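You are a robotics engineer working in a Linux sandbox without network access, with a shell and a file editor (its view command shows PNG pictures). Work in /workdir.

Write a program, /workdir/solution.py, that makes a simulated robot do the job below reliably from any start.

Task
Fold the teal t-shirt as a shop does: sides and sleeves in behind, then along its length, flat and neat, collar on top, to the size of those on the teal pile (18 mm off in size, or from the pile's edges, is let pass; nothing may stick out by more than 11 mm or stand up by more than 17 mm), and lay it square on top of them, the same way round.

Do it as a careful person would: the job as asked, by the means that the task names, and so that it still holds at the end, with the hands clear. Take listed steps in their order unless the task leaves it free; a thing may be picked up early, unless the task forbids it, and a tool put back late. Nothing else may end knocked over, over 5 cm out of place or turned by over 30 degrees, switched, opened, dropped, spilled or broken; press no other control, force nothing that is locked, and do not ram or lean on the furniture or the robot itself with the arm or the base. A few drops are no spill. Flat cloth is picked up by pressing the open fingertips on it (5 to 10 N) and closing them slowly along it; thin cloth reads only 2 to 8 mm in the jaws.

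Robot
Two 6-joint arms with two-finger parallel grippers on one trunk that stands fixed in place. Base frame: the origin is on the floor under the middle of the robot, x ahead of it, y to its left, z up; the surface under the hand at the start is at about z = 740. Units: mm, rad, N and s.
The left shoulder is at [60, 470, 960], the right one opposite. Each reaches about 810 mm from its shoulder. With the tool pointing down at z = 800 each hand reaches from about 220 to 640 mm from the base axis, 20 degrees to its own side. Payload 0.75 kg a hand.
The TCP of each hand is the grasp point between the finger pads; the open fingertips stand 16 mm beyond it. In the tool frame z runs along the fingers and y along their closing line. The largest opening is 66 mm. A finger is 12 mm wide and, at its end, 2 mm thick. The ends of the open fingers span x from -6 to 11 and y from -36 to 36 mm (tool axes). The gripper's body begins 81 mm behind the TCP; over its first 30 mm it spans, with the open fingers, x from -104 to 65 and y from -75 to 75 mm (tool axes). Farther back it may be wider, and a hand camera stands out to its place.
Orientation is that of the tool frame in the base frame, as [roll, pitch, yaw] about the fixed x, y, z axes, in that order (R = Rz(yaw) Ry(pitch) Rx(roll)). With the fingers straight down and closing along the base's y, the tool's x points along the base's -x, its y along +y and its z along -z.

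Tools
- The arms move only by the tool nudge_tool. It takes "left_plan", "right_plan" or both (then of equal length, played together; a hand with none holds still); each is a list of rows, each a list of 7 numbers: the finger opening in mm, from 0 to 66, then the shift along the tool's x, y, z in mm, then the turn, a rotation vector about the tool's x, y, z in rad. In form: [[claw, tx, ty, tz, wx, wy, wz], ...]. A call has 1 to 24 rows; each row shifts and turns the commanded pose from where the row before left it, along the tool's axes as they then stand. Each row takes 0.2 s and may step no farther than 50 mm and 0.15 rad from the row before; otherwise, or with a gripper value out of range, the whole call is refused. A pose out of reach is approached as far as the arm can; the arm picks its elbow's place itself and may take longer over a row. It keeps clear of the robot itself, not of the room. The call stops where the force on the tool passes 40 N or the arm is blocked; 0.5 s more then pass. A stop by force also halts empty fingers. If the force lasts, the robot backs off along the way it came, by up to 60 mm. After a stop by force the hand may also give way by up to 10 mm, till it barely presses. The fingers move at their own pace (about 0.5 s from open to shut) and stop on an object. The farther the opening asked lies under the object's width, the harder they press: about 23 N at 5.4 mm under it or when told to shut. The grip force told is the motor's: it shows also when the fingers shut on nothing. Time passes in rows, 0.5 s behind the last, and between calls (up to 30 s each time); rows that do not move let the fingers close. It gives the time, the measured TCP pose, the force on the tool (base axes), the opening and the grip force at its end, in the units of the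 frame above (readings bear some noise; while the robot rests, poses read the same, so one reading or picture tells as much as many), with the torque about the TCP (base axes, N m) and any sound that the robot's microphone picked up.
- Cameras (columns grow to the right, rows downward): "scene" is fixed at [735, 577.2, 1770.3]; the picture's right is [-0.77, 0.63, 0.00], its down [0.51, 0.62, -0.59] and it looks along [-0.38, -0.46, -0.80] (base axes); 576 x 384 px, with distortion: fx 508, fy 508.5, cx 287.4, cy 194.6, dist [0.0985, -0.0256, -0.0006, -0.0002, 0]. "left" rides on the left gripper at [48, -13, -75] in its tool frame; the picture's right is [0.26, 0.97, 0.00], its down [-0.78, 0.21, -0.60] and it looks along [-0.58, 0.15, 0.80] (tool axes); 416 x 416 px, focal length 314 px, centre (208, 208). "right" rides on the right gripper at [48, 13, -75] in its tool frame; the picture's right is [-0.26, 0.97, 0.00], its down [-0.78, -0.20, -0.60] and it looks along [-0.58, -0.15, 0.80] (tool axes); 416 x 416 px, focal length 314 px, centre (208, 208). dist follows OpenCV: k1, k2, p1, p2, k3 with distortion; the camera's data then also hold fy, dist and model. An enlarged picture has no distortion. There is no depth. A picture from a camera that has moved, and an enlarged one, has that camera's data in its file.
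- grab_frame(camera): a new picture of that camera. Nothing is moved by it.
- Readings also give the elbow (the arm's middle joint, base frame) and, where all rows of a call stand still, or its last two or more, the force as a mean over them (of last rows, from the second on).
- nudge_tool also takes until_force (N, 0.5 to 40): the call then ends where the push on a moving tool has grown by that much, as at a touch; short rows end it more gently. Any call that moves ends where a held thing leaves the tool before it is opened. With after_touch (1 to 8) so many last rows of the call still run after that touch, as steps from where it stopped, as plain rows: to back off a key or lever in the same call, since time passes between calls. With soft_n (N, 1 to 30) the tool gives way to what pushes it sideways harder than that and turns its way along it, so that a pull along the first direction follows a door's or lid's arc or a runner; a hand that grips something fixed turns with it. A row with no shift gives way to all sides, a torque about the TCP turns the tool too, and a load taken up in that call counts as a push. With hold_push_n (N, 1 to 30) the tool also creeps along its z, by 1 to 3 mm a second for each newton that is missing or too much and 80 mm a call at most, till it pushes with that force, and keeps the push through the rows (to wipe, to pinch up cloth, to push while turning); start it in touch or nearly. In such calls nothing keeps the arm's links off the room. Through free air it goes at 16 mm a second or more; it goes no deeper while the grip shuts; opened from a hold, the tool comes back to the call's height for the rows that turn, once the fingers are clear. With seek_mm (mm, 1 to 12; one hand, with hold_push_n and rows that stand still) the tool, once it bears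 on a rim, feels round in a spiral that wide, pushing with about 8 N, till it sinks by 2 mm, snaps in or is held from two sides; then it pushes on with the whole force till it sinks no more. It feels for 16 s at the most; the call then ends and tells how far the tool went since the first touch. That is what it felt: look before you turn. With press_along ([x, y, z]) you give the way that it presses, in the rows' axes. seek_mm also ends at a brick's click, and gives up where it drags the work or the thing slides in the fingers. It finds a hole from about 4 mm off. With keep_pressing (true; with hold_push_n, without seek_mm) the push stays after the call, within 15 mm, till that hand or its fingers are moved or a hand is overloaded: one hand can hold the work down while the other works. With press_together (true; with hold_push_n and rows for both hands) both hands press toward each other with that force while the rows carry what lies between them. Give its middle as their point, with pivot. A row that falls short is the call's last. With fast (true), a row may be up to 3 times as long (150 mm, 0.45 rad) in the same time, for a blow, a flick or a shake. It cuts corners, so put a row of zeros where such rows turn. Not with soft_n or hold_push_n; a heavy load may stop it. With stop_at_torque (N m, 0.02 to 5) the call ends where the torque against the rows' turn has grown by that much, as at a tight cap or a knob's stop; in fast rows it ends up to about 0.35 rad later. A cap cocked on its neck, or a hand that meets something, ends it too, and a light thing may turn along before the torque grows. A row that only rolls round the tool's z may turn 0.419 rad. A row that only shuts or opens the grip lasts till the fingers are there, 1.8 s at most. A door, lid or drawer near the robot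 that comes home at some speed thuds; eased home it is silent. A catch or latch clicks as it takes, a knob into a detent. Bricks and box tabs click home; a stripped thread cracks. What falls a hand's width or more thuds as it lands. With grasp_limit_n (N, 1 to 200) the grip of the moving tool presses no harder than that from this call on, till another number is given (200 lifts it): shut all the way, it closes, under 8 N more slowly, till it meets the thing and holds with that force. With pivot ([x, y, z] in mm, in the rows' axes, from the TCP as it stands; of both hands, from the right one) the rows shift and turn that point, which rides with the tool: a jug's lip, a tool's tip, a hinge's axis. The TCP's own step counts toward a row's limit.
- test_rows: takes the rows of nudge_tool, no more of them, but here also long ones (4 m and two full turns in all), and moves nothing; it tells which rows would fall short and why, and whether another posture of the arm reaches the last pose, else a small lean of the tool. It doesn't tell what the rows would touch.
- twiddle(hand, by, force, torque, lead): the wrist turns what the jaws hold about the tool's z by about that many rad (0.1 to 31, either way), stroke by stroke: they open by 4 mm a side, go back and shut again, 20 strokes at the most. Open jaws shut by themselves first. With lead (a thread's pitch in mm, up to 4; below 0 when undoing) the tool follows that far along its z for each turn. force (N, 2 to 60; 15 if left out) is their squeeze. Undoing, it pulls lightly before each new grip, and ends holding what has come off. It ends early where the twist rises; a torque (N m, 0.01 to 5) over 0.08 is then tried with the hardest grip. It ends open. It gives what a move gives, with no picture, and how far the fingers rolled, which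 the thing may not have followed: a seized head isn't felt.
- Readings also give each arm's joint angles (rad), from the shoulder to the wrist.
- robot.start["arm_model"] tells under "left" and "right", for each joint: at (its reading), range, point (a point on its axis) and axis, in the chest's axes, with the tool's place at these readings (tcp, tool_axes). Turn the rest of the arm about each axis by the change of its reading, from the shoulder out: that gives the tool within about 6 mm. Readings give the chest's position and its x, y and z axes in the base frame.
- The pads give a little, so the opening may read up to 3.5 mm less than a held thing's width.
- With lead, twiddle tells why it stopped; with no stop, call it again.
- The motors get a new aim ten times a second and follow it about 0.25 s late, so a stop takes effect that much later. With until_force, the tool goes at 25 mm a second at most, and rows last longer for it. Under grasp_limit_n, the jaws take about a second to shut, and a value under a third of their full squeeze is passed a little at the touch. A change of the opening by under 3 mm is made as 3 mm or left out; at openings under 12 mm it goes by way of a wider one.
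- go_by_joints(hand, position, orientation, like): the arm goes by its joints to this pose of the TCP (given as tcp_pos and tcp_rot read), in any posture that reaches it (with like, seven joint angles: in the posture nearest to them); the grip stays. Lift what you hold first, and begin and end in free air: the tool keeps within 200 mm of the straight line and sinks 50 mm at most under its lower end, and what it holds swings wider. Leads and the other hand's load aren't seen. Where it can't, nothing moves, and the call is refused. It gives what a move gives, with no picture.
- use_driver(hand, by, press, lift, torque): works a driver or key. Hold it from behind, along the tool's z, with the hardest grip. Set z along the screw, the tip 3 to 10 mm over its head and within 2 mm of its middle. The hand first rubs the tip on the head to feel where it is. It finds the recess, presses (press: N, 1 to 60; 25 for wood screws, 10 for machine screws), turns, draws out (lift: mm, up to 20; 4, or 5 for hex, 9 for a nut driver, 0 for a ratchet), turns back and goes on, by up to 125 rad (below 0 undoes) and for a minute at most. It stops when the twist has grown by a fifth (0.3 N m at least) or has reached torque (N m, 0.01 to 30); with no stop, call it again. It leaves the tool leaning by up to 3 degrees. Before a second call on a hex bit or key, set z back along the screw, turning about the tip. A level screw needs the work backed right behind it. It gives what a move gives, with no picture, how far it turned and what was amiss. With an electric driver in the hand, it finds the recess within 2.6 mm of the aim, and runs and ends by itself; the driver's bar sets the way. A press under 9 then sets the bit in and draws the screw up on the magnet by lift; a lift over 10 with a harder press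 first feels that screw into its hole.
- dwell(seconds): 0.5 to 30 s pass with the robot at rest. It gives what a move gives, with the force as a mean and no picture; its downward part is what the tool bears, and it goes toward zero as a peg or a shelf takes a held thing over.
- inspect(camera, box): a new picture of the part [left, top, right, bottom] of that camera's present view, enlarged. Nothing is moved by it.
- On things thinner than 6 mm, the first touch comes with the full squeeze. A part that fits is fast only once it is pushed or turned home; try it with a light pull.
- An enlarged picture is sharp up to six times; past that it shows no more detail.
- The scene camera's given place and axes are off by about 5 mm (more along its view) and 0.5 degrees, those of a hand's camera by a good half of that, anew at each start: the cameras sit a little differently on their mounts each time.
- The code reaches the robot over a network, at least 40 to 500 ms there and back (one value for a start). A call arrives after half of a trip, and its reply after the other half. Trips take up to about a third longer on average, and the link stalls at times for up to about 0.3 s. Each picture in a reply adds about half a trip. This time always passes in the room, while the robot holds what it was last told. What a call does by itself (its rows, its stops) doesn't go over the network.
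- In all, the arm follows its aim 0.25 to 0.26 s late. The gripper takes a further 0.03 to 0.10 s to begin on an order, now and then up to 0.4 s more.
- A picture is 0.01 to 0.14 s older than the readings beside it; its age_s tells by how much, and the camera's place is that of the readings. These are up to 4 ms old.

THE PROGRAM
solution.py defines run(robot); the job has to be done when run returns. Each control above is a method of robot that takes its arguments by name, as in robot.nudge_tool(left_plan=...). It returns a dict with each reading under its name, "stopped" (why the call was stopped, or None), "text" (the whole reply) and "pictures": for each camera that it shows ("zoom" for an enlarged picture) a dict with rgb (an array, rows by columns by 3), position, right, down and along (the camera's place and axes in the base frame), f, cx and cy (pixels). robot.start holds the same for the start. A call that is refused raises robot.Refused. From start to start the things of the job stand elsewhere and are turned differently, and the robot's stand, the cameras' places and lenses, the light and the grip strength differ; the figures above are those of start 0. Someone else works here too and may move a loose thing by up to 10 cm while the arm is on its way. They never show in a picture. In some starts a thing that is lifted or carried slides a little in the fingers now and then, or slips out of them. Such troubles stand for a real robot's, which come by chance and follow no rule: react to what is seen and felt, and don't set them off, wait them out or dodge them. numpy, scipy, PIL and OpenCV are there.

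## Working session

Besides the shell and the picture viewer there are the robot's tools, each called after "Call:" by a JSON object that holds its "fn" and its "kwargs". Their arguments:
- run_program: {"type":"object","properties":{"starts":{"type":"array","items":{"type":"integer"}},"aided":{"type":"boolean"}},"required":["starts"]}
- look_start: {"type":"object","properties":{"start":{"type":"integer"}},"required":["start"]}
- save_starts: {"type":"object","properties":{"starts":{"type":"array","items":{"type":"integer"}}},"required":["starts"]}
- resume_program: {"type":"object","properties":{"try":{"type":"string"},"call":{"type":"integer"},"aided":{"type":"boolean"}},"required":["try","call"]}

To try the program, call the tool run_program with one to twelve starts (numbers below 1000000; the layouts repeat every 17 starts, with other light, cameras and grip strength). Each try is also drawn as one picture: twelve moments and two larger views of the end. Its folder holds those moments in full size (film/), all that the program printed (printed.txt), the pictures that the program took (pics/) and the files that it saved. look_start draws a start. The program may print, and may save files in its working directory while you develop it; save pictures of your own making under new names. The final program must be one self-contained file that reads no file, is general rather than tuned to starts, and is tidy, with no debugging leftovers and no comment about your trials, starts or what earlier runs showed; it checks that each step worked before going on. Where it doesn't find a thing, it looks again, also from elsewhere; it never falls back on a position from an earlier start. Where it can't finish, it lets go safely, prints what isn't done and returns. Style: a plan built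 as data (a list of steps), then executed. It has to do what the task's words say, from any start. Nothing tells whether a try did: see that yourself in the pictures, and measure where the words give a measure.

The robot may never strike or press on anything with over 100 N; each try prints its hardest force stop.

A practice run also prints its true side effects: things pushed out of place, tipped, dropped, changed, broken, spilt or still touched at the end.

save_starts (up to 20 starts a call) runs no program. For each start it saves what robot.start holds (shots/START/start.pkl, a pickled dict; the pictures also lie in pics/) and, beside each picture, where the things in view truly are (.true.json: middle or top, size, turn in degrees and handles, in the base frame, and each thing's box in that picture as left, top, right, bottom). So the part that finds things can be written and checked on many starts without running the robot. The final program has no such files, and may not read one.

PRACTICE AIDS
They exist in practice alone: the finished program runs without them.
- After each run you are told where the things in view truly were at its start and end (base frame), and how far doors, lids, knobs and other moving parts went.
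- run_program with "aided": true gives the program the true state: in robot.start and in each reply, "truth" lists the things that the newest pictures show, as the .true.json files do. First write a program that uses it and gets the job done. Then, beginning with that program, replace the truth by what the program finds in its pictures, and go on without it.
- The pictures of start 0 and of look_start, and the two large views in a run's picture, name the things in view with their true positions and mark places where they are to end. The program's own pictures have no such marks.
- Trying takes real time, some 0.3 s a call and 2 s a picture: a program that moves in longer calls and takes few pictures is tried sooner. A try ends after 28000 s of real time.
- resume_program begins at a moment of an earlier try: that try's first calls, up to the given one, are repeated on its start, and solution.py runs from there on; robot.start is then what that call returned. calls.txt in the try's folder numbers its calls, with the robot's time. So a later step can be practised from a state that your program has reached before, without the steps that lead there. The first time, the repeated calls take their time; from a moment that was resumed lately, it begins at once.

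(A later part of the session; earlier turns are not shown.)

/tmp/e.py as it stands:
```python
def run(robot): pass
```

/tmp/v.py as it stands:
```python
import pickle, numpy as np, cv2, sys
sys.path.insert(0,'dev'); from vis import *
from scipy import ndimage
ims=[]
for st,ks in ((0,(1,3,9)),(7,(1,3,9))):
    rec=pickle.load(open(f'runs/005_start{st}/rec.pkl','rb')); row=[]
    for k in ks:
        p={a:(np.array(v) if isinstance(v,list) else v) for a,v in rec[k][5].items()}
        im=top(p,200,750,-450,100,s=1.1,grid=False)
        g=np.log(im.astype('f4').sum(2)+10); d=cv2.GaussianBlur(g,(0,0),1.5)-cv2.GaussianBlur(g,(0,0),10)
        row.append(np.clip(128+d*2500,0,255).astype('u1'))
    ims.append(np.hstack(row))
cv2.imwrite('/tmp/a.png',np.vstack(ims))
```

```bash
cd /workdir/d3; cat dev.py v.py c.py d.py
```

```text
import pickle
V={}; KEPT_VIEWS=[]; COUNT={}
def log(*a):
    with open('log.txt','a') as f:
        with np.printoptions(suppress=True,linewidth=250): print(*a,file=f)
def cell_of(xy): return (np.asarray(xy,float)-CORNER)/CELL
CENTRES=[(481,137),(368,-62),(354,35),(353,-45),(352,-45),(439,-117),(393,-25),(523,88),(456,96),(423,118),(534,77),(432,64),(552,118),(475,42),(473,42),(490,-160),(544,92)]
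def layout(t): return int(np.argmin(np.linalg.norm(np.array(CENTRES)-t['centre'][:2],axis=1)))
def note_move(s,tracks,off):
    r=s.reading
    with np.printoptions(suppress=True,linewidth=250):
        log(' t',r['time_s'],r['stopped'] or '','SHORT' if off>=60 else '',*[f"| {h[0]} {s.where(h)[:3].round(0)} {s.where(h)[3:].round(2)} err {(s.read(h)-s.command[h])[:3].round(0)} F {r[h+'_ft_force']} gap {r[h+'_finger_gap']}" for h in tracks])
    for l in r['text'].split('\n'):
        if 'reach' in l or 'clear' in l or 'short' in l: log('   NOTE',l[:260])
def keep_view(v):
    KEPT_VIEWS.append(v)
    with open('views.pkl','ab') as f: pickle.dump({k:x for k,x in v.__dict__.items() if k not in ('colours','clear')},f)
    log('  view',len(KEPT_VIEWS)-1,v.hand)
def shirt_of(r):
    for t in r.get('truth') or []:
        if t['name']=='teal t-shirt': return t
def tell(robot,cams=('right','left','scene')):
    if 'truth' not in robot.start: return
    for c in cams:
        r=robot.grab_frame(camera=c); t=shirt_of(r)
        for u in r.get('truth') or []:
            if u['name']=='folded teal t-shirt': log('  SLAB',u['centre'],u['yaw'])
        if t: log('  TRUTH',{k:t[k] for k in t if k not in ('name','box','handles')}); return t
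def draw(views,name=None,height=0.,pts=(),polys=(),box=None,zoom=1):
    out=np.zeros(MAP_SHAPE+(3,),'u1'); W=np.zeros(MAP_SHAPE)
    for v in views:
        seen=v.from_above(height)[3]; w=seen/(np.linalg.norm(MAP-v.eye[:2],axis=2)+0.35*(v.eye[2]-TABLE))
        im=cv2.remap(np.ascontiguousarray(v.rgb),v.pixels(MAP,height),None,cv2.INTER_LINEAR); b=w>W; out[b]=im[b]; W[b]=w[b]
    out=cv2.resize(out,None,fx=zoom,fy=zoom,interpolation=cv2.INTER_CUBIC)
    c=lambda p:tuple(int(round((t+.5)*zoom-.5)) for t in cell_of(p[:2])[::-1])
    for x in range(200,900,100):
        for y in range(-800,600,100): cv2.circle(out,c((x,y)),1 if y and x!=400 else 2,(255,255,0),-1)
    for k,p in enumerate(pts): cv2.circle(out,c(p),3,[(255,0,0),(255,0,255),(0,0,255),(255,255,255)][k%4],1)
    for k,P in enumerate(polys): cv2.polylines(out,[np.array([c(p) for p in P],'i4')],True,[(255,0,0),(255,0,255),(0,0,255)][k%3],1)
    if box is not None:
        (i0,j0),(i1,j1)=(np.clip(cell_of(b),0,None).astype(int)*zoom for b in (box[:2],box[2:])); out=out[i0:i1,j0:j1]
    out=np.ascontiguousarray(out[::-1,::-1])
    if name: cv2.imwrite(name,out[...,::-1])
    return out
def numbered(name):
    COUNT[name]=COUNT.get(name,-1)+1; return name+('_%d'%COUNT[name] if COUNT[name] else '')
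def record(job,views,name,middle=0.):
    t=tell(job.arms.robot,(views[-1].hand,)) if name!='m2' else None
    draw(views,numbered(name)+'.png',zoom=2,box=np.array([170,-340+middle,770,340+middle]),pts=[np.array(c[:2]) for c in t['own_corners']+[t['neck']]] if t else [])
def outline_at(p): return [p[:2]+spin(np.array(k)*[122,107.5],p[2]) for k in ((1,1),(1,-1),(-1,-1),(-1,1))]
def record_pile(job,views,size):
    log('PILE',job.pile.round(2),np.round(size,2)); tell(job.arms.robot,('right',))
    draw(views,numbered('p')+'.png',52 if job.on_pile else 36,zoom=2,box=np.array([*(job.pile[:2]-190),*(job.pile[:2]+190)]),polys=[outline_at(job.pile)])
def zoom(robot,name,p,half=(85,70)):
    c=robot.start['pictures']['scene']
    d=np.asarray(p,float)-c['position']; x,y=np.array([d@c['right'],d@c['down']])/(d@c['along'])*c['f']+[c['cx'],c['cy']]
    x,y=np.clip(x,half[0],575-half[0]),np.clip(y,half[1],383-half[1]); r=robot.inspect(camera='scene',box=[int(x-half[0]),int(y-half[1]),int(x+half[0]),int(y+half[1])])
    cv2.imwrite(numbered(name)+'.png',r['pictures']['zoom']['rgb'][...,::-1]); t=shirt_of(r)
    if t: log('  TRUTH',name,{k:t[k] for k in t if k not in ('name','box','handles')})
def record_packet(job,views,place,top,name):
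    draw(views,numbered(name)+'.png',top+14,zoom=3,box=np.array([*(place[:2]-180),*(place[:2]+180)]),polys=[outline_at(place)])
    s=min(Map(views,top+12).pieces(),key=lambda p:np.linalg.norm(p.middle-place[:2])); u=way(place[2]); e=s.emblem()
    log('PACKET',name,place.round(2),'len',s.span(place[:2],u).round(),'edges',*s.edges(place[:2],u,np.arange(-90,91,30)).round(),'emblem',None if e is None else spin(e-place[:2],-place[2]).round())
    zoom(job.arms.robot,name+'z',at(place[:2],top+20),(70,58))
def finish(job):
    log('HOME',job.home,job.pile); tell(job.arms.robot)
def choose_variant(robot):
    L=layout(shirt_of(robot.start)) if shirt_of(robot.start) else -1; V.update(variant(ORDER.index(L) if L in ORDER else 0)); log('layout',L,V)
ORDER=[0,1,2,3,5,7,8,10,11,12,14,16]
def variant(n):
    return dict(sw=40.,widths=((190,181),(186,174))[n%2],wipe1=16,lean1=0.,apex=142,wipe2=24,px=388,pa=.22,keep=n//2%2,lw=(48.,48.,56.)[n//4],lpush=(9.,12.,9.)[n//4],pat=n%3==0,redo=n%3==1,rview=n%3==2)
# ---------------------------------------------------------------- moving

CLOSING = (1, 1, 1, 0.7, 0.35, 0)
PLAY = np.array([9, 9, 9, 0.04, 0.04, 0.04])


def twist(a, b):
    return 20 * Rotation.from_matrix(axes(a).T @ axes(a + (b - a) / 20)).magnitude()


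def row(a, b, gap):
    rot = axes(a)
    return [float(v) for v in (gap, *(rot.T @ (b - a)[:3]), *Rotation.from_matrix(rot.T @ axes(b)).as_rotvec())]


def rows_needed(legs, step, angle):
    return 1 + int(max(max(np.linalg.norm((b - a)[:3]) / step, twist(a, b) / angle) for a, b in legs.values()))


def path(*stations):
    """Turns a list of poses for both hands into a list for each hand."""
    return {h: [station[h] for station in stations] for h in stations[0]}


class Arms:
    """Moves the hands along true poses in the base frame, and looks through their cameras."""

    def __init__(self, robot):
        self.robot, self.reading, self.calibration = robot, robot.start, Calibration()
        self.command = {h: self.read(h) for h in HANDS}
        self.gap = dict.fromkeys(HANDS, OPEN)

    def read(self, hand):
        rot = Rotation.from_euler('xyz', self.reading[hand + '_tcp_rot']).as_matrix()
        return pose_of(hand, np.array(self.reading[hand + '_tcp_pos'], float), rot)

    def where(self, hand):
        return with_offsets(hand, self.read(hand), self.calibration.offsets(hand))

    def aim(self, hand, rise=0.):
        return with_offsets(hand, self.command[hand], self.calibration.offsets(hand)) + shift(rise=rise)

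    def command_for(self, hand, q):
        return with_offsets(hand, within_reach(hand, q), -self.calibration.offsets(hand))

    def holds(self, hand, least=0.5):
        return self.gap[hand] == 0 and least < self.reading[hand + '_finger_gap'] < 22

    def catch_up(self, hand):
        """Where a row falls short, the robot's command stays behind the one that is kept here."""
        lag = self.read(hand) - self.command[hand]
        lag[5] = wrap(lag[5])
        self.command[hand] += lag - np.clip(lag, -PLAY, PLAY)

    def view(self, hand):
        view = View(hand, self.robot.grab_frame(camera=hand)['pictures'][hand], self.read(hand))
        self.calibration.correct([view])
        self.catch_up(hand)
        keep_view(view)  # DEV
        return view

    def look(self, **poses):
        self.move(gaps=dict.fromkeys(poses, OPEN), **poses)
        return [self.view(h) for h in poses]

    def in_rows(self, steps):
        """The steps from the present command on, those that are too long for one row in parts."""
        before, parts = self.command, []
        for step in steps:
            count = rows_needed({h: (before[h], q) for h, (q, _) in step.items()}, 49, 0.142)
            parts += [{h: (before[h] + (q - before[h]) * k / count, gap) for h, (q, gap) in step.items()}
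                      for k in range(1, count + 1)]
            before = {h: q for h, (q, _) in step.items()}
        return parts

    def play(self, tracks, push=None):
        """Plays equally long lists of (commanded pose, gap), one for each hand named; with push, pressing down."""
        steps, shortfalls = [dict(zip(tracks, step)) for step in zip(*tracks.values())], 0
        while steps:
            steps, call = self.in_rows(steps), {}
            for hand in tracks:
                poses = [self.command[hand]] + [step[hand][0] for step in steps[:24]]
                call[hand + '_plan'] = [row(a, b, step[hand][1]) for a, b, step in zip(poses, poses[1:], steps)]
            if push:
                down = unit(sum(axes(self.command[h]).T @ -UP for h in tracks))
                call.update(hold_push_n=push, press_along=[float(v) for v in down])
            try:
                self.reading = self.robot.nudge_tool(**call)
            except self.robot.Refused as refusal:
                raise Trouble(f'a move was refused: {refusal}')
            short = dict(re.findall(r'(left|right) hand out of reach.*?row (\d+)', self.reading['text']))
            done = min([24, len(steps), *map(int, short.values())])
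            for hand, (q, gap) in steps[done - 1].items():
                self.command[hand], self.gap[hand] = q.copy(), gap
            note_move(self, tracks, 60 * len(short))  # DEV
            if self.reading['stopped']:
                self.command.update({h: self.read(h) for h in tracks})
                raise Trouble(self.reading['stopped'])
            for hand in short:
                self.catch_up(hand)
            shortfalls += bool(short)
            expect(shortfalls < 6, 'a hand fell short of its aim')
            steps = steps[done + (bool(short) and len(steps) > done + 1):]

    def move(self, step=45., gaps=None, rest=0, push=None, **paths):
        """Takes the hands together through lists of poses; the fingers go to gaps as they set off."""
        gaps = {h: (gaps or {}).get(h, self.gap[h]) for h in paths}
        paths = {h: [self.aim(h)] + list(np.atleast_2d(p)) for h, p in paths.items()}
        tracks = {h: [] for h in paths}
        for leg in range(len(next(iter(paths.values()))) - 1):
            ends = {h: (p[leg], p[leg + 1]) for h, p in paths.items()}
            count = rows_needed(ends, step, 0.125)
            for hand, (a, b) in ends.items():
                tracks[hand] += [(self.command_for(hand, a + (b - a) * k / count), gaps[hand]) for k in range(1, count + 1)]
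        self.play({h: track + track[-1:] * rest for h, track in tracks.items()}, push)

    def carry(self, step=45., rest=0, **paths):
        """A move in which the hands that are shut must keep their cloth."""
        self.move(step, rest=rest, **paths)
        expect(all(self.holds(h) for h in HANDS if self.gap[h] == 0), 'the cloth slipped out of a hand')

    def lags(self, **goals):
        """What the soft joints leave between the hands and their goals."""
        return {h: pose(np.clip((self.aim(h) - self.where(h))[:3], -30, 30)) for h in goals}

    def settle(self, **goals):
        self.move(**{h: goals[h] + lag for h, lag in self.lags(**goals).items()})

    def pinch(self, width, push, **poses):
        """Presses the open fingertips on the cloth under the poses and closes them along it."""
        wanted = poses  # DEV
        poses = {h: q - shift(3.5 * way(azimuth(h, q)) + 5.5 * q[3:5]) for h, q in poses.items()}
        self.move(gaps=dict.fromkeys(poses, width), **{h: [q + shift(rise=75), q + shift(rise=18)] for h, q in poses.items()})
        if max(np.linalg.norm((q - self.where(h))[:3]) for h, q in poses.items()) > 42:
            self.settle(**{h: q + shift(rise=18) for h, q in poses.items()})
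        goals = {h: self.command[h] + pose(np.clip((q - self.where(h))[:3] + 3 * UP, [-20, -20, -38], 20)) for h, q in poses.items()}
        try:
            self.play({h: [(goal, width * share) for share in CLOSING] for h, goal in goals.items()}, push)
            shut = all(self.reading[h + '_finger_gap'] < 22 for h in poses)
        except Trouble:
            shut = False
        if not shut:
            log('   RECLOSE')  # DEV
            self.play({h: [(self.command[h] - shift(rise=8), 0.)] * 3 for h in poses})
        for hand in poses:
            self.command[hand][2] = self.read(hand)[2] - 10
            log('   pinch miss', hand, (fingertips(self.where(hand)) - fingertips(wanted[hand])).round(1), 'gap', self.reading[hand + '_finger_gap'])  # DEV

    def grasp(self, width, poses, deeper, push=7., least=1.5):
        """Pinches, and again a little deeper with each hand that has got too little."""
        for _ in range(3):
            self.pinch(width, push, **poses)
            poses = {h: q + shift(deeper[h]) for h, q in poses.items() if not self.holds(h, least)}
            if not poses:
                return
        expect(all(self.holds(h) for h in poses), 'the fingers did not get the cloth')

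    def release(self, hands, gap, wipe=(0., 0.), rise=130.):
        """Opens the fingers while they wipe that way, then lifts them off the cloth."""
        try:
            ends = {h: self.command_for(h, self.aim(h) + shift(wipe)) - self.command[h] for h in hands}
            self.play({h: [(self.command[h] + ends[h] * gone, gap * share)
                           for gone, share in ((.25, .35), (.6, .7), (.9, 1), (1, 1))] for h in hands})
        except Trouble as trouble:
            print('while letting go:', trouble)
        self.move(gaps=dict.fromkeys(hands, gap), **{h: [self.aim(h, 40), self.aim(h, rise)] for h in hands})


class Pair:
    """Both hands with cloth between them, placed as one; the heading is the way from the right hand to the left."""

    def __init__(self, arms):
        self.start = {h: arms.where(h) for h in HANDS}
        left, right = (fingertips(self.start[h])[:2] for h in HANDS)
        self.middle, self.span = (left + right) / 2, np.linalg.norm(left - right)
        self.heading = np.pi / 2 + wrap(angle_of(left - right) - np.pi / 2)
        log('PAIR', self.middle.round(1), round(self.span, 1), round(self.heading, 3))  # DEV

    def __call__(self, middle, heading, height, forward=0., inward=(0., 0.), keep=0., slack=0.):
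        """The fingers lean forward and inward by so much, and keep this share of the slant that they pinched with."""
        line, poses = way(heading), {}
        for (hand, side), toward in zip(SIDE.items(), inward):
            start = self.start[hand]
            square = np.pi * np.round((start[5] - self.heading) / np.pi)
            yaw = heading + square + keep * (start[5] - self.heading - square)
            lean = -forward * across(line) - side * toward * line + keep * spin(start[3:5], heading - self.heading)
            poses[hand] = fingers_at(hand, middle + side * line * (self.span - slack) / 2, height, yaw, lean)
        return poses


# ---------------------------------------------------------------- sliding the pile

PILE_HALF = np.array([121., 107.])
PILE_TOP, PILE_GYRATION = 41., 88.


def footprint(place, margin):
    """The map's cells under the pile when it has this place (x, y, turn)."""
    return (np.abs(spin(MAP - place[:2], -place[2])) < PILE_HALF + margin).all(2)


def beyond(v):
    return np.maximum(v, 0)


def grid(*ranges):
    return np.stack(np.meshgrid(*ranges, indexing='ij'), -1).reshape(-1, len(ranges))


def fit_pile(cloth, near, turns, margin):
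    """The place at which the pile's tapering shape lies best along the cloth's outline, and how well: 1 if all round."""
    offsets = CELL * (np.moveaxis(np.indices((191, 191)), 0, -1) - 95.)
    window = np.ix_(*(np.flatnonzero(np.abs(line - at_) < 320) for line, at_ in ((MAP[:, 0, 0], near[0]), (MAP[0, :, 1], near[1]))))
    scores = []
    for angle in turns:
        along, aside = np.moveaxis(spin(offsets, 0.025 - angle), -1, 0)
        out = np.maximum(np.abs(along) - PILE_HALF[0] + 7, np.abs(aside) - PILE_HALF[1] + 9 - 0.055 * along) - margin
        inner, outer = (np.abs(out - side) < 8 for side in (-8, 8))
        stamp = inner / inner.sum() - outer / outer.sum()
        scores.append(cv2.filter2D(cloth[window].astype(np.float32), -1, stamp, borderType=cv2.BORDER_CONSTANT))
    weights = beyond(np.array(scores) - np.max(scores) + 0.06)
    weights /= weights.sum()
    return np.array([*np.einsum('kij,ijn->n', weights, MAP[window]), weights.sum((1, 2)) @ turns]), np.max(scores)


class Push:
    """The arcs that take the pile from places to others when the right fingertips push on one of its faces."""

    def __init__(self, start, end, fence):
        start, end = np.broadcast_arrays(np.atleast_2d(start), np.atleast_2d(end))
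        change = end - start
        turned = change[:, 2]
        self.travel = np.hypot(change[:, 0], change[:, 1]) / np.sinc(turned / 2 / np.pi) + 1e-6
        heading = np.arctan2(change[:, 1], change[:, 0]) - turned / 2 - start[:, 2]
        face = np.round(heading / (np.pi / 2)).astype(int)
        skew, depth, breadth = heading - face * np.pi / 2, PILE_HALF[face % 2], PILE_HALF[1 - face % 2]
        ideal_spot = (-turned / self.travel * PILE_GYRATION ** 2 - depth * np.sin(skew)) / np.cos(skew)
        spot = np.clip(ideal_spot, 52 - breadth, breadth - 52)
        share = np.linspace(0, 1, 13)[:, None]
        chord = self.travel * share * np.sinc(turned * share / 2 / np.pi)
        course = start[:, 2] + heading + turned * share / 2
        self.places = start + np.stack([chord * np.cos(course), chord * np.sin(course), turned * share], -1)
        self.facing = self.places[..., 2] + face * np.pi / 2
        self.tips = self.places[..., :2] + spin(np.stack([-depth - 6, spot], -1), self.facing)
        slip = self.travel * (0.25 * np.abs(skew) + beyond(np.abs(skew) - 0.15))
        self.cost = (0.02 * self.travel + 1.5 * slip + 60 * beyond(np.abs(skew) - 0.35) + 8 * (spot / 60) ** 2
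                     + 0.8 * beyond(np.abs(ideal_spot - spot) - 12) + 2 * self.clash(*fence))

    def clash(self, post, outward):
        """By how much the hand leaves its reach, or it or the pile meets the trunk or crosses the fence."""
        ahead = np.stack([np.cos(self.facing), np.sin(self.facing)], -1)
        wrist = np.linalg.norm(self.tips - 50 * ahead - SHOULDER['right'][:2], axis=-1)
        hand = (beyond(wrist - 595) + beyond(260 - wrist) + beyond((self.tips - post) @ outward + 25)
                + beyond(TRUNK_FRONT + 105 + 55 * beyond(ahead[..., 0]) - self.tips[..., 0]))
        corners = self.places[:, :, None, :2] + spin(PILE_HALF * grid((1, -1), (1, -1)), self.places[..., 2:])
        pile = (beyond(TRUNK_FRONT + 45 - corners[..., 0]) + beyond((corners - post) @ outward)).max(2)
        return hand.max(0) + beyond(pile - pile[0]).max(0)


def off_goal(places, goal, weights):
    change = np.atleast_2d(places) - goal
    return np.linalg.norm(np.column_stack([spin(change[:, :2], -goal[2]), change[:, 2]]) * weights, axis=1)


def next_push(place, goal, weights, fence):
    """The best push: to a place near the goal, or to one from which a second push gets there."""
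    near = goal + grid(np.arange(-24, 25, 4), np.arange(-24, 25, 4), np.arange(-.25, .26, .025))
    via = grid(np.arange(320, 581, 10), np.arange(-760, -160, 20), np.arange(-.9, .91, .06))
    second = Push(via, goal, fence)
    costs = np.append(0.5 * Push(place, near, fence).cost + 1.5 * off_goal(near, goal, weights),
                      0.3 * Push(place, via, fence).cost + 0.5 * second.cost + 0.015 * second.travel + 14)
    return Push(place, np.vstack([near, via])[costs.argmin()], fence), costs.min()


def push_pile(arms, push):
    """Pushes the bottom shirt along, stretch by stretch, with the open fingertips gliding on the table."""
    facing, tips = push.facing[:, 0], push.tips[:, 0]
    ahead = azimuth('right', tips[6])
    yaw = facing - facing[6] + ahead + wrap(facing[6] - ahead)

    def pushing(k, back=0., height=3.):
        return fingers_at('right', tips[k] - back * way(facing[k]), height, yaw[k], 0.3 * way(facing[k]))

    if max(abs(yaw[k] - azimuth('right', pushing(k, 40)[:3] - WRIST * axes(pushing(k, 40))[:, 2])) for k in (0, 6, 12)) > 2.8:
        yaw -= np.pi * np.sign(yaw[6] - ahead)
    stations = range(0, 13, 1 if push.travel[0] > 240 else 2 if push.travel[0] > 120 else 4)
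    try:
        arms.move(gaps={'right': OPEN}, right=[pushing(0, 55, 170), pushing(0, 42, 22)], left=[parked('left')] * 2)
        arms.settle(right=pushing(0, 40, 6))
        level = arms.aim('right')[2] - pushing(0, 40)[2]
        for stretch in np.array_split(stations, 1 + int(push.travel[0] / 130)) + [[12]]:
            lag = arms.lags(right=None)['right'][:2] * (0.7 if len(stretch) > 1 else 1)
            poses = [pushing(k) + shift(lag, level) for k in stretch]
            try:
                arms.move(30, push=3., right=poses)
            except Trouble:
                arms.move(20, right=[q + shift(rise=6) for q in poses])
    except Trouble as trouble:
        print('while sliding the pile:', trouble)
    arms.command['right'][2] = arms.read('right')[2] - 3
    back = -way(facing[-1])
    arms.move(right=[arms.aim('right', 12) + shift(30 * back), arms.aim('right', 150) + shift(45 * back)])
```

```bash
cd /workdir/d3; cat e.py; cat /workdir/m3.sh
```

```text
# ---------------------------------------------------------------- the steps

OVERVIEW = [((340, 215, 1260), (340, 100), 1.57), ((450, 215, 1230), (610, 100), 1.57)]
SURVEY = [((300, 250, 1250), (450, 200), -2.4), ((330, 300, 1150), (480, 250), 0), ((450, 250, 1050), (500, 300), 0),
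          ((330, 520, 1200), (480, 560), 0), ((400, 500, 1250), (450, 520), 1.7), ((330, 330, 1250), (480, 200), 1.57)] + OVERVIEW
STRIP_EDGE, STRIP_TURN = np.array([278., 112.]), 0.145


class Job:
    """What the steps share: the arms, the pile's place and where it belongs, and the shirt as last seen."""

    def __init__(self, robot):
        self.arms = Arms(robot)
        self.pile = self.home = self.shirt = None
        self.first_way, self.regrasps, self.on_pile = (0, 1), 1, False

    def sweep(self, stations, middle=0.):
        """Views from the left hand's stations and their mirror images for the right hand."""
        views = []
        for (x, y, z), (to_x, to_y), down in stations:
            views += self.arms.look(**{h: looking(h, [x, middle + s * y, z], [to_x, middle + s * to_y], s * down)
                                       for h, s in SIDE.items()})
        return views

    def find_shirt(self, views, height=0.):
        pieces = Map(views, height).pieces(footprint(self.pile, 18))
        expect(pieces, 'the shirt is not in sight')
        self.shirt = pieces[0]
        return self.shirt

    def overview(self, middle=0., height=0., name='o'):
        order = -1 if self.arms.where('left')[0] > 430 else 1
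        views = self.sweep(OVERVIEW[::order], middle)
        record(self, views, name, middle)  # DEV
        return self.find_shirt(views, height)

    def find_pile(self, near, turned=0.):
        """Looks down on the pile, again if it is not where it was expected; it may have turned less than meant."""
        for _ in range(3):
            views = self.arms.look(right=looking_down('right', near[:2]))
            pieces = Map(views, PILE_TOP + (11 if self.on_pile else -5)).pieces(least=15000)
            expect(pieces, 'the pile is not in sight')
            turns = near[2] + np.arange(min(-turned, 0) - 0.3, max(-turned, 0) + 0.3, 0.025)
            self.pile, fit = fit_pile(np.any([piece.mask for piece in pieces], 0), near, turns, 7 * self.on_pile)
            record_pile(self, views, fit)  # DEV
            if np.linalg.norm((self.pile - near)[:2]) < 45:
                break
            near, turned = self.pile, 0.
        expect(fit > 0.3, 'the pile is not in sight')
        return views

    def slide_pile(self, goal, weights, fence):
        for count in range(6):
            off = off_goal(self.pile, goal, weights)[0]
            if off < 15 + 2 * count:
                break
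            push, cost = next_push(self.pile, goal, weights, fence)
            log('PUSH', self.pile.round(2), goal.round(2), round(off), 'cost', round(cost), push.places[-1, 0].round(2))  # DEV
            if off < 30 and cost > 1.5 * off - 8:
                break
            push_pile(self.arms, push)
            self.find_pile(push.places[-1, 0], push.places[-1, 0, 2] - self.pile[2])
        return off_goal(self.pile, goal, weights)[0]


def survey(job):
    """Calibrates the arms on the table's marks, and finds the pile and the shirt."""
    views = []
    for middle in (0., -120., 120.):
        views += job.sweep(SURVEY if not views else SURVEY[3:], middle)
        agreeing = [job.arms.calibration.fit(views, reach) for reach in (70, 16)][-1]
        log(agreeing)  # DEV
        for piece in Map(views, PILE_TOP - 5).pieces():
            emblem = piece.emblem()
            if emblem is not None:
                place, size = piece.box(angle_of(piece.middle - emblem))
                log('PIECE', place.round(2), size.round(), round(piece.area / size.prod(), 2))  # DEV
                if np.abs(size / 2 - PILE_HALF).max() < 22 and piece.area > 0.8 * size.prod():
                    job.pile = place
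        if job.pile is not None and min(agreeing.values()) >= 40:
            break
    draw(views, 'm0.png')  # DEV
    expect(job.pile is not None, 'the teal pile is not in sight')
    job.find_shirt(views[-6:])


def tip_pose(hand, shirt, toward, depth):
    tip, out = shirt.tip(toward)
    yaws = sorted((angle_of(out), angle_of(-out)), key=lambda yaw: abs(wrap(yaw - azimuth(hand, tip))))
    return pinch_pose(hand, tip - depth * out, yaws)


def take_tip(job, hand, toward, viewpoint, depth=20., shirt=None):
    """Pinches the shirt where it reaches farthest that way, looking anew before each further try."""
    for extra in (0, 8, 16, 40):
        q = tip_pose(hand, shirt or job.find_shirt(job.arms.look(**{hand: viewpoint})), toward, depth + extra)
        shirt = None
        if q is not None:
            job.arms.pinch(44., 7., **{hand: q})
            if job.arms.holds(hand):
                return
            job.arms.release([hand], OPEN)
    raise Trouble('the fingers did not get a corner of the shirt')


def take_corner(job):
    """The left hand takes the shirt by an outer point."""
    ways = [w for w in (job.first_way, (0, 1), (-1, 1), (-1, 0), (1, 0)) if tip_pose('left', job.shirt, w, 20) is not None]
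    expect(ways, 'the shirt lies out of reach')
    tip = job.shirt.tip(ways[0])[0]
    viewpoint = looking('left', [max(tip[0] - 60, 270), tip[1] + 50, 1020], tip)
    job.arms.move(left=viewpoint, right=looking('right', [380, -330, 1100], [420, -100]))
    take_tip(job, 'left', ways[0], viewpoint)


def take_diagonal(job):
    """Hung by one point and trailed aside, the shirt ends in its farthest corner, which the other hand takes."""
    arms, holder = job.arms, 'left'
    for _ in range(job.regrasps):
        free, s = OTHER[holder], SIDE[holder]
        if arms.gap[free] == 0:
            arms.release([free], OPEN, rise=40)
        arms.carry(**{holder: [arms.aim(holder, 150) + shift([-20, -s * 40]), aloft(holder, [350, -s * 50, 1200]),
                               aloft(holder, [320, -s * 110, 1355])],
                      free: [looking(free, [380, -s * 380, 1100], [420, -s * 150])] * 3})
        viewpoint = looking(free, [360, -s * 130, 1080], [380, -s * 30])
        trail = ((320, -110, 1300), (340, 60, 1235), (380, 220, 1110), (400, 390, 960))
        arms.carry(**{holder: [aloft(holder, [x, s * y, z]) for x, y, z in trail],
                      free: [arms.aim(free)] * 2 + [looking(free, [380, -s * 250, 1080], [400, -s * 60]), viewpoint]})
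        take_tip(job, free, (0, -s), viewpoint, 24.)
        holder = free
    arms.carry(**{holder: arms.aim(holder, 150), OTHER[holder]: aloft(OTHER[holder], [380, -SIDE[holder] * 350, 1080])})


def take_sleeves(job):
    """Laid out by its diagonal, the shirt trails its free sleeve near the hand that has the hem, which changes over."""
    arms, middle = job.arms, 115.
    stations = ((330, 1190), (280, 1160), (290, 1110), (420, 1040), (590, 870))
    arms.carry(**{h: [aloft(h, [x, middle + s * 245, z]) for x, z in stations] for h, s in SIDE.items()})
    for hand in ('right', 'left'):
        s = SIDE[hand]
        viewpoint = looking(hand, [350, middle + s * 225, 1130], [380, middle + s * 105])
        arms.move(gaps={hand: OPEN}, **{hand: [arms.aim(hand), arms.aim(hand), arms.aim(hand, 100) + shift([-30, 0]), viewpoint]})
        shirt = job.find_shirt([arms.view(hand)])
        record(job, KEPT_VIEWS[-1:], 'm2')  # DEV
        if hand == 'left' or shirt.tip((-1, 0))[0][1] < middle + 10:
            take_tip(job, hand, (-1, s * 0.36), viewpoint, shirt=shirt)
            break
        take_tip(job, hand, (0.7, -1), looking(hand, [500, -180, 1080], [530, -80]), 24.)
    other = OTHER[hand]
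    arms.carry(**{hand: arms.aim(hand, 230) + shift([0, -80 if hand == 'right' else 0]),
                  other: aloft(other, [500, 280 if other == 'left' else -210, 1020], -0.9 * SIDE[other])})


def side_by_side(middle, half, height, turned=0., inward=0.3):
    line = way(np.pi / 2 + turned)
    return {h: fingers_at(h, np.array(middle) + s * half * line, height, turned - s * np.pi / 2, -s * inward * line)
            for h, s in SIDE.items()}


def lay_by_sleeves(job):
    """Lays the shirt down away from the robot, so that its hem lies flat in front."""
    y = np.clip(job.pile[1] + 415, 0, 40)
    stations = ((380, 205, 470), (250, 225, 460))
    job.arms.carry(**path(*[side_by_side((x, y), half, height) for x, half, height in stations]))
    job.arms.carry(**path(*[side_by_side((x, y), 225, height) for x, height in ((250, 400), (400, 290), (560, 120), (625, 25))]))
    job.arms.release(HANDS, 44.)
    shirt = job.overview(name='m4')
    width = np.linalg.norm(shirt.tip((-1, 1))[0] - shirt.tip((-1, -1))[0])
    log('M4', round(width), shirt.area, shirt.tip((-1, 1))[0], shirt.tip((-1, -1))[0])  # DEV
    expect(290 < width < 385 and shirt.area > 103000, 'the hem does not lie spread')


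def pinch_near(hand, xy, inward, yaw, **options):
    """The pose for a pinch at xy, or as little farther inward as the arm needs."""
    for depth in (0, 6, 12, 20, 30):
        q = pinch_pose(hand, xy + depth * inward, [yaw], most_turn=0.5, **options)
        if q is not None:
            log('TAKE', hand, xy.round(), round(yaw, 2), depth, q.round(2))  # DEV
            return q
    raise Trouble('the cloth lies out of reach')


def lay_by_hem(job):
    """Hangs the shirt by the corners of its hem and lays it down toward the robot, flat with the collar away."""
    arms = job.arms
    corners = {h: job.shirt.tip((-1, s))[0] for h, s in SIDE.items()}
    line = unit(corners['left'] - corners['right'])
    up = -across(line)
    arms.grasp(34., {h: pinch_near(h, corners[h] + 17 * up - 14 * s * line, up, angle_of(-s * line)) for h, s in SIDE.items()},
               dict.fromkeys(HANDS, 8 * up))
    half = Pair(arms).span / 2 + 4
    rising = (((340, 0), half - 4, 170), ((480, 0), half, 380), ((620, -4), half, 485), ((722, -8), half, 475, -0.06))
    arms.carry(rest=2, **path(*[side_by_side(*station) for station in rising]))
    sinking = ((665, 425), (570, 360), (470, 280), (380, 180), (308, 82), (281, 32))
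    arms.carry(**path(*[side_by_side((x, 56 - 0.088 * x), half, height, -0.085) for x, height in sinking]))
    arms.move(25, **side_by_side((270, 32), half, 6, -0.085, 0.15))
    arms.release(HANDS, 46., (-14, 0))
    shirt = job.overview(15., name='m5')
    hem, along = body_of(shirt)
    widths = np.diff(shirt.edges(hem, along, np.arange(40, 250, 30)), axis=0)[0]
    length, emblem = shirt.span(hem, along)[1], shirt.emblem()
    log('M5', hem.round(), along.round(3), widths.round(), round(length), None if emblem is None else spin(emblem - hem, -angle_of(along)).round())  # DEV
    expect(np.abs(widths - 348).max() < 32 and 435 < length < 505, 'the shirt does not lie flat')
    if emblem is None:
        job.first_way = (-1, -1)
    expect(emblem is not None, 'the shirt lies face down')
    expect(np.abs(spin(emblem - hem, -angle_of(along)) - [length - 168, 0]).max() < 25, 'the shirt does not lie straight')


def body_of(shirt):
    """The middle of the spread shirt's hem, and the way from there to its collar."""
    middle, along = shirt.axis(shirt.middle, way(-0.08), np.arange(-170, 1, 10))
    return middle + along * shirt.span(middle, along, 120)[0], along


def tuck_first_side(job):
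    """Hangs the shirt by the line of the first fold, turns it across and lays it down over that side and sleeve."""
    arms, width = job.arms, V['sw']
    hem, along = body_of(job.shirt)
    right = -across(along)
    at_hem, at_collar = (hem + right * (breadth / 2 - 5) for breadth in V['widths'])
    ends = job.shirt.span(at_hem, along, 6)[0] + 18, job.shirt.span(at_collar, along, 6)[1] - 21
    poses = {'left': pinch_near('left', at_hem + along * ends[0], along, angle_of(along)),
             'right': pinch_near('right', at_collar + along * ends[1], -along, angle_of(along))}
    arms.grasp(width, poses, {'left': 6 * along, 'right': -6 * along}, least=2.3)
    pair, out, heading = Pair(arms), way(STRIP_TURN), np.pi / 2 + STRIP_TURN
    end = STRIP_EDGE + out * (width / 2 + 5)
    arms.carry(rest=3, **path(pair(pair.middle + [3, 10], pair.heading, 70, keep=1),
                              pair(pair.middle + [5, 45], pair.heading - 0.3, 180, keep=0.5),
                              pair((480, 25), heading + 0.65, 300), pair((575, 110), heading + 0.2, 378),
                              pair(end + 338 * out, heading, 366, slack=-3)))

    def laying(ahead, height):
        return pair(end + ahead * out, heading, height, min(0.35, V['lean1'] + ahead / 300), (0, -0.4 * (ahead < 200)), slack=-3)

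    arms.carry(38, **path(*[laying(*p) for p in ((310, 305), (250, 238), (195, 168), (160, 125), (95, 70), (50, 35))]))
    arms.move(25, **path(laying(14, 16), laying(0, 10)))
    arms.settle(**laying(0, 10))
    arms.release(HANDS, width + 4, -out * V['wipe1'])
    shirt = job.overview(STRIP_EDGE[1], 3., name='f0')
    edge, along = near_edge_of(shirt)
    far, near = shirt.edges(edge, along, np.arange(-180, 201, 20))
    emblem = shirt.emblem()
    log('F0', edge.round(), along.round(3), near.round(), (near - far)[-9:].round(), shirt.span(edge, along).round(), None if emblem is None else spin(emblem - edge, -angle_of(along)).round())  # DEV
    expect(emblem is not None and np.abs(near).max() < 20 and np.abs(far[-8:] + 268).max() < 40, 'the first side is not tucked in well')


def near_edge_of(shirt):
    return shirt.axis(STRIP_EDGE + 100 * way(STRIP_TURN), way(np.pi / 2 + STRIP_TURN), np.arange(-170, 171, 10), (0, 1))


def tuck_second_side(job):
    """Lifts the line of the second fold until that side and sleeve hang, and lays it back over them."""
    arms, width = job.arms, V['sw']
    edge, along = near_edge_of(job.shirt)
    out = -across(along)
    at_hem, at_collar = (edge + out * (breadth - 4) for breadth in V['widths'])
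    ends = job.shirt.span(at_hem, along, 6)[1] - 18, job.shirt.span(at_collar, along, 6)[0] + 21
    poses = {'left': pinch_near('left', at_hem + along * ends[0], -along, angle_of(-along)),
             'right': pinch_near('right', at_collar + along * ends[1], along, angle_of(along))}
    arms.grasp(width, poses, {'left': -6 * along, 'right': 6 * along}, least=2.3)
    pair = Pair(arms)
    end = pair.middle - out * ((pair.middle - (at_hem + at_collar) / 2) @ out)

    def over(back, height):
        return pair(end - back * out, pair.heading, height, keep=1., slack=-3)

    arms.carry(35, rest=2, **path(over(18, 42), over(53, 95), over(98, 133), over(128, V['apex'])))
    arms.carry(28, **path(*[over(back, height) for back, height in ((124, 112), (87, 66), (47, 34), (13, 16), (0, 10))]))
    arms.settle(**over(0, 10))
    arms.release(HANDS, width + 4, out * V['wipe2'])
    shirt = job.overview(STRIP_EDGE[1], 6., name='f1')
    collar, along = strip_of(shirt, along)
    widths = np.diff(shirt.edges(collar, along, np.arange(50, 451, 25)), axis=0)[0]
    emblem = shirt.emblem()
    log('F1', collar.round(), along.round(3), widths.round(), shirt.span(collar, along).round(), None if emblem is None else spin(emblem - collar, -angle_of(along)).round())  # DEV
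    expect(emblem is not None and 150 < widths.min() and widths.max() < 250, 'the second side is not tucked in well')


def strip_of(shirt, along):
    """The middle of the strip's collar end, and the way from there along the strip."""
    half = np.diff(shirt.span(shirt.middle, along))[0] / 2 - 45
    middle, along = shirt.axis(shirt.middle, along, np.linspace(-half, half, 30))
    return middle + along * shirt.span(middle, along)[0], along


def fetch_pile(job):
    """Slides the pile up to the strip's collar, where both hands reach it."""
    collar, along = strip_of(job.shirt, way(np.pi / 2 + STRIP_TURN))
    job.arms.move(left=parked('left'), right=job.arms.aim('right'))
    job.find_pile(job.pile)
    job.home = job.pile if job.home is None else job.home
    beside, line = collar - along * (PILE_HALF[1] + 7), across(along)
    goal = np.append(beside + line * (V['px'] - beside[0]) / line[0], V['pa'])
    off = job.slide_pile(goal, np.array([0.9, 0.9, 75]), (collar, along))
    log('FETCHED', job.pile.round(2), goal.round(2), round(off))  # DEV
    expect(off < 40, 'the pile did not come near enough')
    if ((footprint(job.pile, 0) & job.shirt.mask).sum() > 20):
        log('TOUCH')  # DEV


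def fold_onto_pile(job):
    """Hangs the strip by the line of its cross fold and lays it on the pile with the collar on top."""
    arms, width, place, chest, half = job.arms, V['lw'], job.pile, 243., 58.
    collar, along = strip_of(job.shirt, way(np.pi / 2 + STRIP_TURN))
    line = -across(along)
    right, left = job.shirt.edges(collar, along, chest + np.arange(-40, 1, 10)).mean(1)
    crease = collar + along * chest - line * (right + left) / 2
    poses = {'left': pinch_near('left', crease + half * line, -line, angle_of(-line) + 0.1, height=4., least_lean=0.4),
             'right': pinch_near('right', crease - half * line - 3.5 * along, line, angle_of(line), height=4., least_lean=0.72)}
    arms.move(gaps=dict.fromkeys(HANDS, width), **{h: poses[h] + shift(s * 40 * line, 150) for h, s in SIDE.items()})
    arms.grasp(width, poses, {h: s * 3 * line for h, s in SIDE.items()}, V['lpush'], least=4.6)
    pair, forward = Pair(arms), way(place[2])
    skew, length = wrap(pair.heading - angle_of(line)), (pair.middle - collar) @ along
    heading = place[2] + np.pi / 2 + 0.04 + 0.3 * skew
    end = place[:2] - forward * (length / 2 - 20) + across(forward) * ((pair.middle - crease) @ line)
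    log('FOLD', 'skew', round(skew, 3), 'length', round(length), 'end', end.round())  # DEV

    def both(middle, heading, height, forward=0., slack=1.):
        """The right hand leans inward as far as the left one has to."""
        reached = -pair(middle, heading, height, forward, (0.4, 0.4), slack=slack)['left'][3:5] @ way(heading)
        return pair(middle, heading, height, forward, (0.4, max(reached, 0.72)), slack=slack)

    def over_pile(ahead, height, tilt=0., slack=1.):
        return both(end + forward * ahead, heading, PILE_TOP + height, tilt, slack)

    hang = next((d for d in range(236, 200, -4) if reaches('left', over_pile(d, 272)['left'])), 200)
    tilt = next((t for t in np.arange(0.35, -0.3, -0.05) if reaches('left', over_pile(-22, 15, t)['left'])), -0.3)
    log('HANG', hang)  # DEV
    log('TILT', round(tilt, 2))  # DEV
    if V['keep']:
        arms.carry(25, **pair(pair.middle, pair.heading, 70, keep=1., slack=6))
    else:
        arms.carry(35, **both(pair.middle, pair.heading, 70, slack=8))
    arms.carry(35, **path(both(pair.middle, pair.heading, 170, slack=8), both(pair.middle, pair.heading, 260, slack=8),
                          both((pair.middle + end + forward * hang) / 2, (pair.heading + heading) / 2, PILE_TOP + 265, slack=8),
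                          over_pile(hang, 252, slack=8)))
    arms.settle(**over_pile(hang, 252))
    zoom(arms.robot, 'g1h', at(end + forward * hang, PILE_TOP + 130), (80, 75))  # DEV
    lags = arms.lags(**over_pile(hang, 252))
    stations = [over_pile(hang * share, height, max(tilt, 0.35 * share))
                for share, height in ((0.89, 203), (0.64, 138), (0.36, 74), (0.16, 40))]
    job.on_pile = True
    arms.carry(30, **{h: [q + lags[h] * [1, 1, 0.5, 0, 0, 0] for q in qs] for h, qs in path(*stations).items()})
    for _ in range(2):
        arms.settle(**over_pile(0, 22, tilt))
    arms.release(HANDS, 44., -forward * 20)
    arms.move(**{h: [arms.aim(h, 40) + shift([30, s * 70]), aloft(h, [380, place[1] + s * 260, 1080])] for h, s in SIDE.items()})


def beside_pile(hand, place):
    """The pose in which a hand's camera looks at the pile from its side, level with the shirt on it."""
    facing = place[2] - SIDE[hand] * np.pi / 2
    yaw = facing - 0.15 * SIDE[hand]
    q = pose(at(place[:2] - 330 * way(facing), 85), 0.95 * way(yaw), yaw)
    return q - pose(axes(q) @ CAMERA[hand][0])


def check_packet(job):
    """Looks at the folded shirt from above and from the side."""
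    arms, place = job.arms, job.pile
    views = job.find_pile(place)
    record_packet(job, views, place, PILE_TOP, 'g1')  # DEV
    job.pile = place
    for hand in ('left',) + ('right',) * V['rview']:
        q = beside_pile(hand, place)
        arms.move(gaps={hand: OPEN}, **{hand: [q + shift(rise=150), q], OTHER[hand]: [aloft(OTHER[hand], [380, place[1] - SIDE[hand] * 260, 1080])] * 2})
        arms.settle(**{hand: q})
        view = arms.view(hand)
        cv2.imwrite(numbered('s' + hand[0]) + '.png', view.rgb[..., ::-1])  # DEV
        log('SIDE', len(KEPT_VIEWS) - 1, hand)  # DEV
        arms.move(**{hand: q + shift(rise=200)})
    if V['pat']:  # DEV
        for spot in ((-90, -58), (-90, 58), (45, -58), (45, 58)):
            xy = place[:2] + spin(np.array(spot, float), place[2])
            q = fingers_at('right', xy, PILE_TOP + 36, place[2] + np.pi / 2 * 0.5, 0.3 * way(place[2] + np.pi / 4))
            arms.move(gaps={'right': 30.}, right=[q + shift(rise=60), q], left=[parked('left')] * 2)
            arms.move(push=7., rest=3, right=arms.aim('right'))
            arms.move(right=q + shift(rise=70))
            log('PAT', spot); tell(arms.robot, ('right',))
        record_packet(job, job.find_pile(place), place, PILE_TOP, 'g2')
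        job.pile = place
    expect(not V['redo'], 'test of the start over')  # DEV


def return_pile(job):
    """Slides the pile back to where it stood."""
    off = job.slide_pile(job.home, np.array([0.7, 0.7, 55]), (np.array([0., 60.]), way(np.pi / 2)))
    job.arms.move(**{h: parked(h) for h in HANDS})
    expect(off < 35, 'the pile is not back in its place')


def start_over(job):
    """Leaves the shirt loose in the middle of the table, the hands empty and the pile in its place."""
    arms = job.arms
    holder = next((h for h in HANDS if arms.holds(h)), None)
    free = [h for h in HANDS if h != holder]
    arms.release(free, OPEN, rise=90)
    arms.move(**{h: parked(h) for h in free})
    if holder is None and job.on_pile:
        holder, spot = 'right', job.pile[:2] + spin(np.array([70., 60.]), job.pile[2])
        arms.grasp(50., {holder: pinch_near(holder, spot, -way(job.pile[2]), job.pile[2], height=PILE_TOP + 8)},
                   {holder: -20 * way(job.pile[2])})
    if holder:
        lowering = ((340, -60, 1300), (320, 60, 1340), (350, 70, 1150), (370, 110, 960), (380, 190, 830))
        arms.move(**{holder: [arms.aim(holder, 100)] + [aloft(holder, p) for p in lowering]})
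        arms.release([holder], OPEN)
    job.on_pile, job.regrasps = False, 2
    job.overview(40., name='r')
    if job.home is not None:
        return_pile(job)


# ---------------------------------------------------------------- the plan

PLAN = [('take the shirt by a corner', take_corner),
        ('take the opposite corner', take_diagonal),
        ('take both sleeves', take_sleeves),
        ('lay the shirt out by its sleeves', lay_by_sleeves),
        ('lay it flat by its hem', lay_by_hem),
        ('tuck in the first side and sleeve', tuck_first_side),
        ('tuck in the second side and sleeve', tuck_second_side),
        ('slide the pile within reach', fetch_pile),
        ('fold the shirt along its length onto the pile', fold_onto_pile),
        ('check the folded shirt', check_packet),
        ('slide the pile back', return_pile)]


def run(robot):
    choose_variant(robot)  # DEV
    job = Job(robot)
    survey(job)
    for attempt in range(3):
        try:
            if attempt:
                start_over(job)
            for name, step in PLAN:
                log('STEP', name)  # DEV
                step(job)
                job.first_way = (0.45, 1)
            break
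        except Trouble as trouble:
            print(f'{name}: {trouble}')
            log('TROUBLE', name, trouble)  # DEV
            if job.arms.reading['time_s'] > 200:
                try:
                    log('STEP start over'); start_over(job)
                except Exception:
                    import traceback; log('CRASH', traceback.format_exc())
                break
        except Exception:  # DEV
            import traceback; log('CRASH', traceback.format_exc()); break  # DEV
    finish(job)  # DEV

#!/bin/bash
cd /workdir; ./mk.sh d3/a.py d3/b.py d3/dev.py d3/v.py d3/c.py d3/d.py d3/e.py
```

```bash
cd /workdir; ls; cat g.py pk.py ld.py; ls sim; cat sim/w2.py | head -150
```

```text
__pycache__
b.sh
d2
d3
dev
endp.py
errs.py
g.py
gaps.py
gp.py
hang.py
ld.py
m3.sh
mk.sh
mock.py
mont.py
neck.py
pics
pk.py
pushes.py
r.py
runs
shots
sim
solution.py
start0
t_fit.py
import sys,cv2,numpy as np,os
run=sys.argv[1]; starts=sys.argv[2].split(','); names=sys.argv[3].split(','); H=int(sys.argv[4]) if len(sys.argv)>4 else 300
rows=[]
for s in starts:
    row=[]
    for n in names:
        im=cv2.imread(f'/workdir/runs/{run}_start{s}/{n}.png')
        if im is None: continue
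        if im.shape[:2]==(420,760): im=im[70:390,90:500]
        im=cv2.resize(im,(im.shape[1]*H//im.shape[0],H),interpolation=cv2.INTER_AREA); cv2.putText(im,f'{s} {n}',(3,12),0,0.45,(0,255,255)); row.append(im)
    if row: rows.append(np.hstack(row))
cols=int(sys.argv[5]) if len(sys.argv)>5 else 1
W=max(r.shape[1] for r in rows); rows=[np.pad(r,((0,0),(0,W-r.shape[1]),(0,0))) for r in rows]
while len(rows)%cols: rows.append(rows[0]*0)
cv2.imwrite('/tmp/a.png',np.vstack([np.hstack(rows[k:k+cols]) for k in range(0,len(rows),cols)]))
import sys,re,numpy as np,ast
def spin(v,a):
    c,s=np.cos(a),np.sin(a); v=np.asarray(v,float); return np.stack([v[...,0]*c-v[...,1]*s,v[...,0]*s+v[...,1]*c],-1)
for s in sys.argv[2].split(','):
    try: L=open(f'/workdir/runs/{sys.argv[1]}_start{s}/log.txt').read().split('\n')
    except: continue
    slab=None
    for i,l in enumerate(L):
        if l.startswith('layout'): V=ast.literal_eval(l[l.index('{'):])
        if 'SLAB' in l:
            c=ast.literal_eval(l[l.index('['):l.index(']')+1]); 
            if c[2]>765: slab=(np.array(c[:2]),np.radians(float(l.split(']')[1])+90))
        if l.startswith('FOLD'): fold=l
        if l.startswith('HANG'): hang=l
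        if l.startswith('TILT'): tilt=l
        if 'TRUTH g1z' in l:
            t=ast.literal_eval(l[l.index('{'):]); f=lambda P:spin(np.array(P)[...,:2]-slab[0],-slab[1]).round().astype(int).tolist()
            print(s,{k:V[k] for k in sys.argv[3].split(',')} if len(sys.argv)>3 else '',hang,tilt,'top',t['top_z'],'cz',t['centre'][2],'c',f(t['centre']),'corners',f(t['corners']),'own',f(t['own_corners']),'neck',f(t['neck']))
import sys,os,pickle,numpy as np,cv2
sys.path.insert(0,'/workdir')
import solution as S
from r import load
np.set_printoptions(suppress=True,precision=2,linewidth=200)
S.log=lambda *a:None
def views(d):
    out=[]
    for k in load(f'/workdir/runs/{d}/views.pkl'):
        v=S.View.__new__(S.View)
        pic=dict(rgb=k['rgb'],position=k['eye'],right=k['rot'][:,0],down=k['rot'][:,1],along=k['rot'][:,2],f=k['focal'],cx=k['centre'][0]+.5,cy=k['centre'][1]+.5)
        q=S.pose_of(k['hand'],*S.tool_at(S.SHOULDER[k['hand']],k['joints']))
        v.__init__(k['hand'],pic,q); v.__dict__.update(k); out.append(v)
    return out
cl.py
lib.py
t1.py
t2.py
t3.py
t4.py
t5.py
t6.py
t7.py
t8.py
twin.py
u.py
u1.py
u2.py
u3.py
u4.py
u5.py
u6.py
u7.py
u8.py
w1.py
w2.py
w3.py
from twin import *
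import traceback
def job(n):
    L=P.ORDER[n]; d=f'/workdir/runs/tw_start{L}'; os.system(f'rm -rf {d}; mkdir -p {d}'); os.chdir(d)
    P.V.update(P.variant(n)); P.COUNT.clear()
    c=Cloth(lb=13); c.x[:,0]+=290; r=Twin(c,HOME[L]); r.start['truth']=[]; j=P.Job(r); j.pile=r.pile.copy(); P.log('layout',L,P.V)
    def pushed(arms,push):
        r.pushing=True; c.box=None; old=r.pile.copy(); PUSH(arms,push); r.pile=push.places[-1,0]+r.rng.normal(0,1,3)*[5,5,.03]; r.pushing=False
        if j.on_pile: c.x[:,:2]=r.pile[:2]+P.spin(c.x[:,:2]-old[:2],r.pile[2]-old[2])
        if r.pile[1]>-320: c.box=(np.array([*r.pile[:2],0]),np.array([122,107,41.]),12,r.pile[2])
    P.push_pile=pushed
    try:
        j.overview(name='m4')
        for name,step in P.PLAN[4:]: P.log('STEP',name); step(j); r.out.append(f'{step.__name__} {r.t:.0f}')
    except Exception as e: r.out.append(traceback.format_exc()[-700:])
    print(n,L,'\n'.join(r.out),flush=True)
PUSH=P.push_pile
pmap(job,[int(v) for v in sys.argv[1].split(',')])
```

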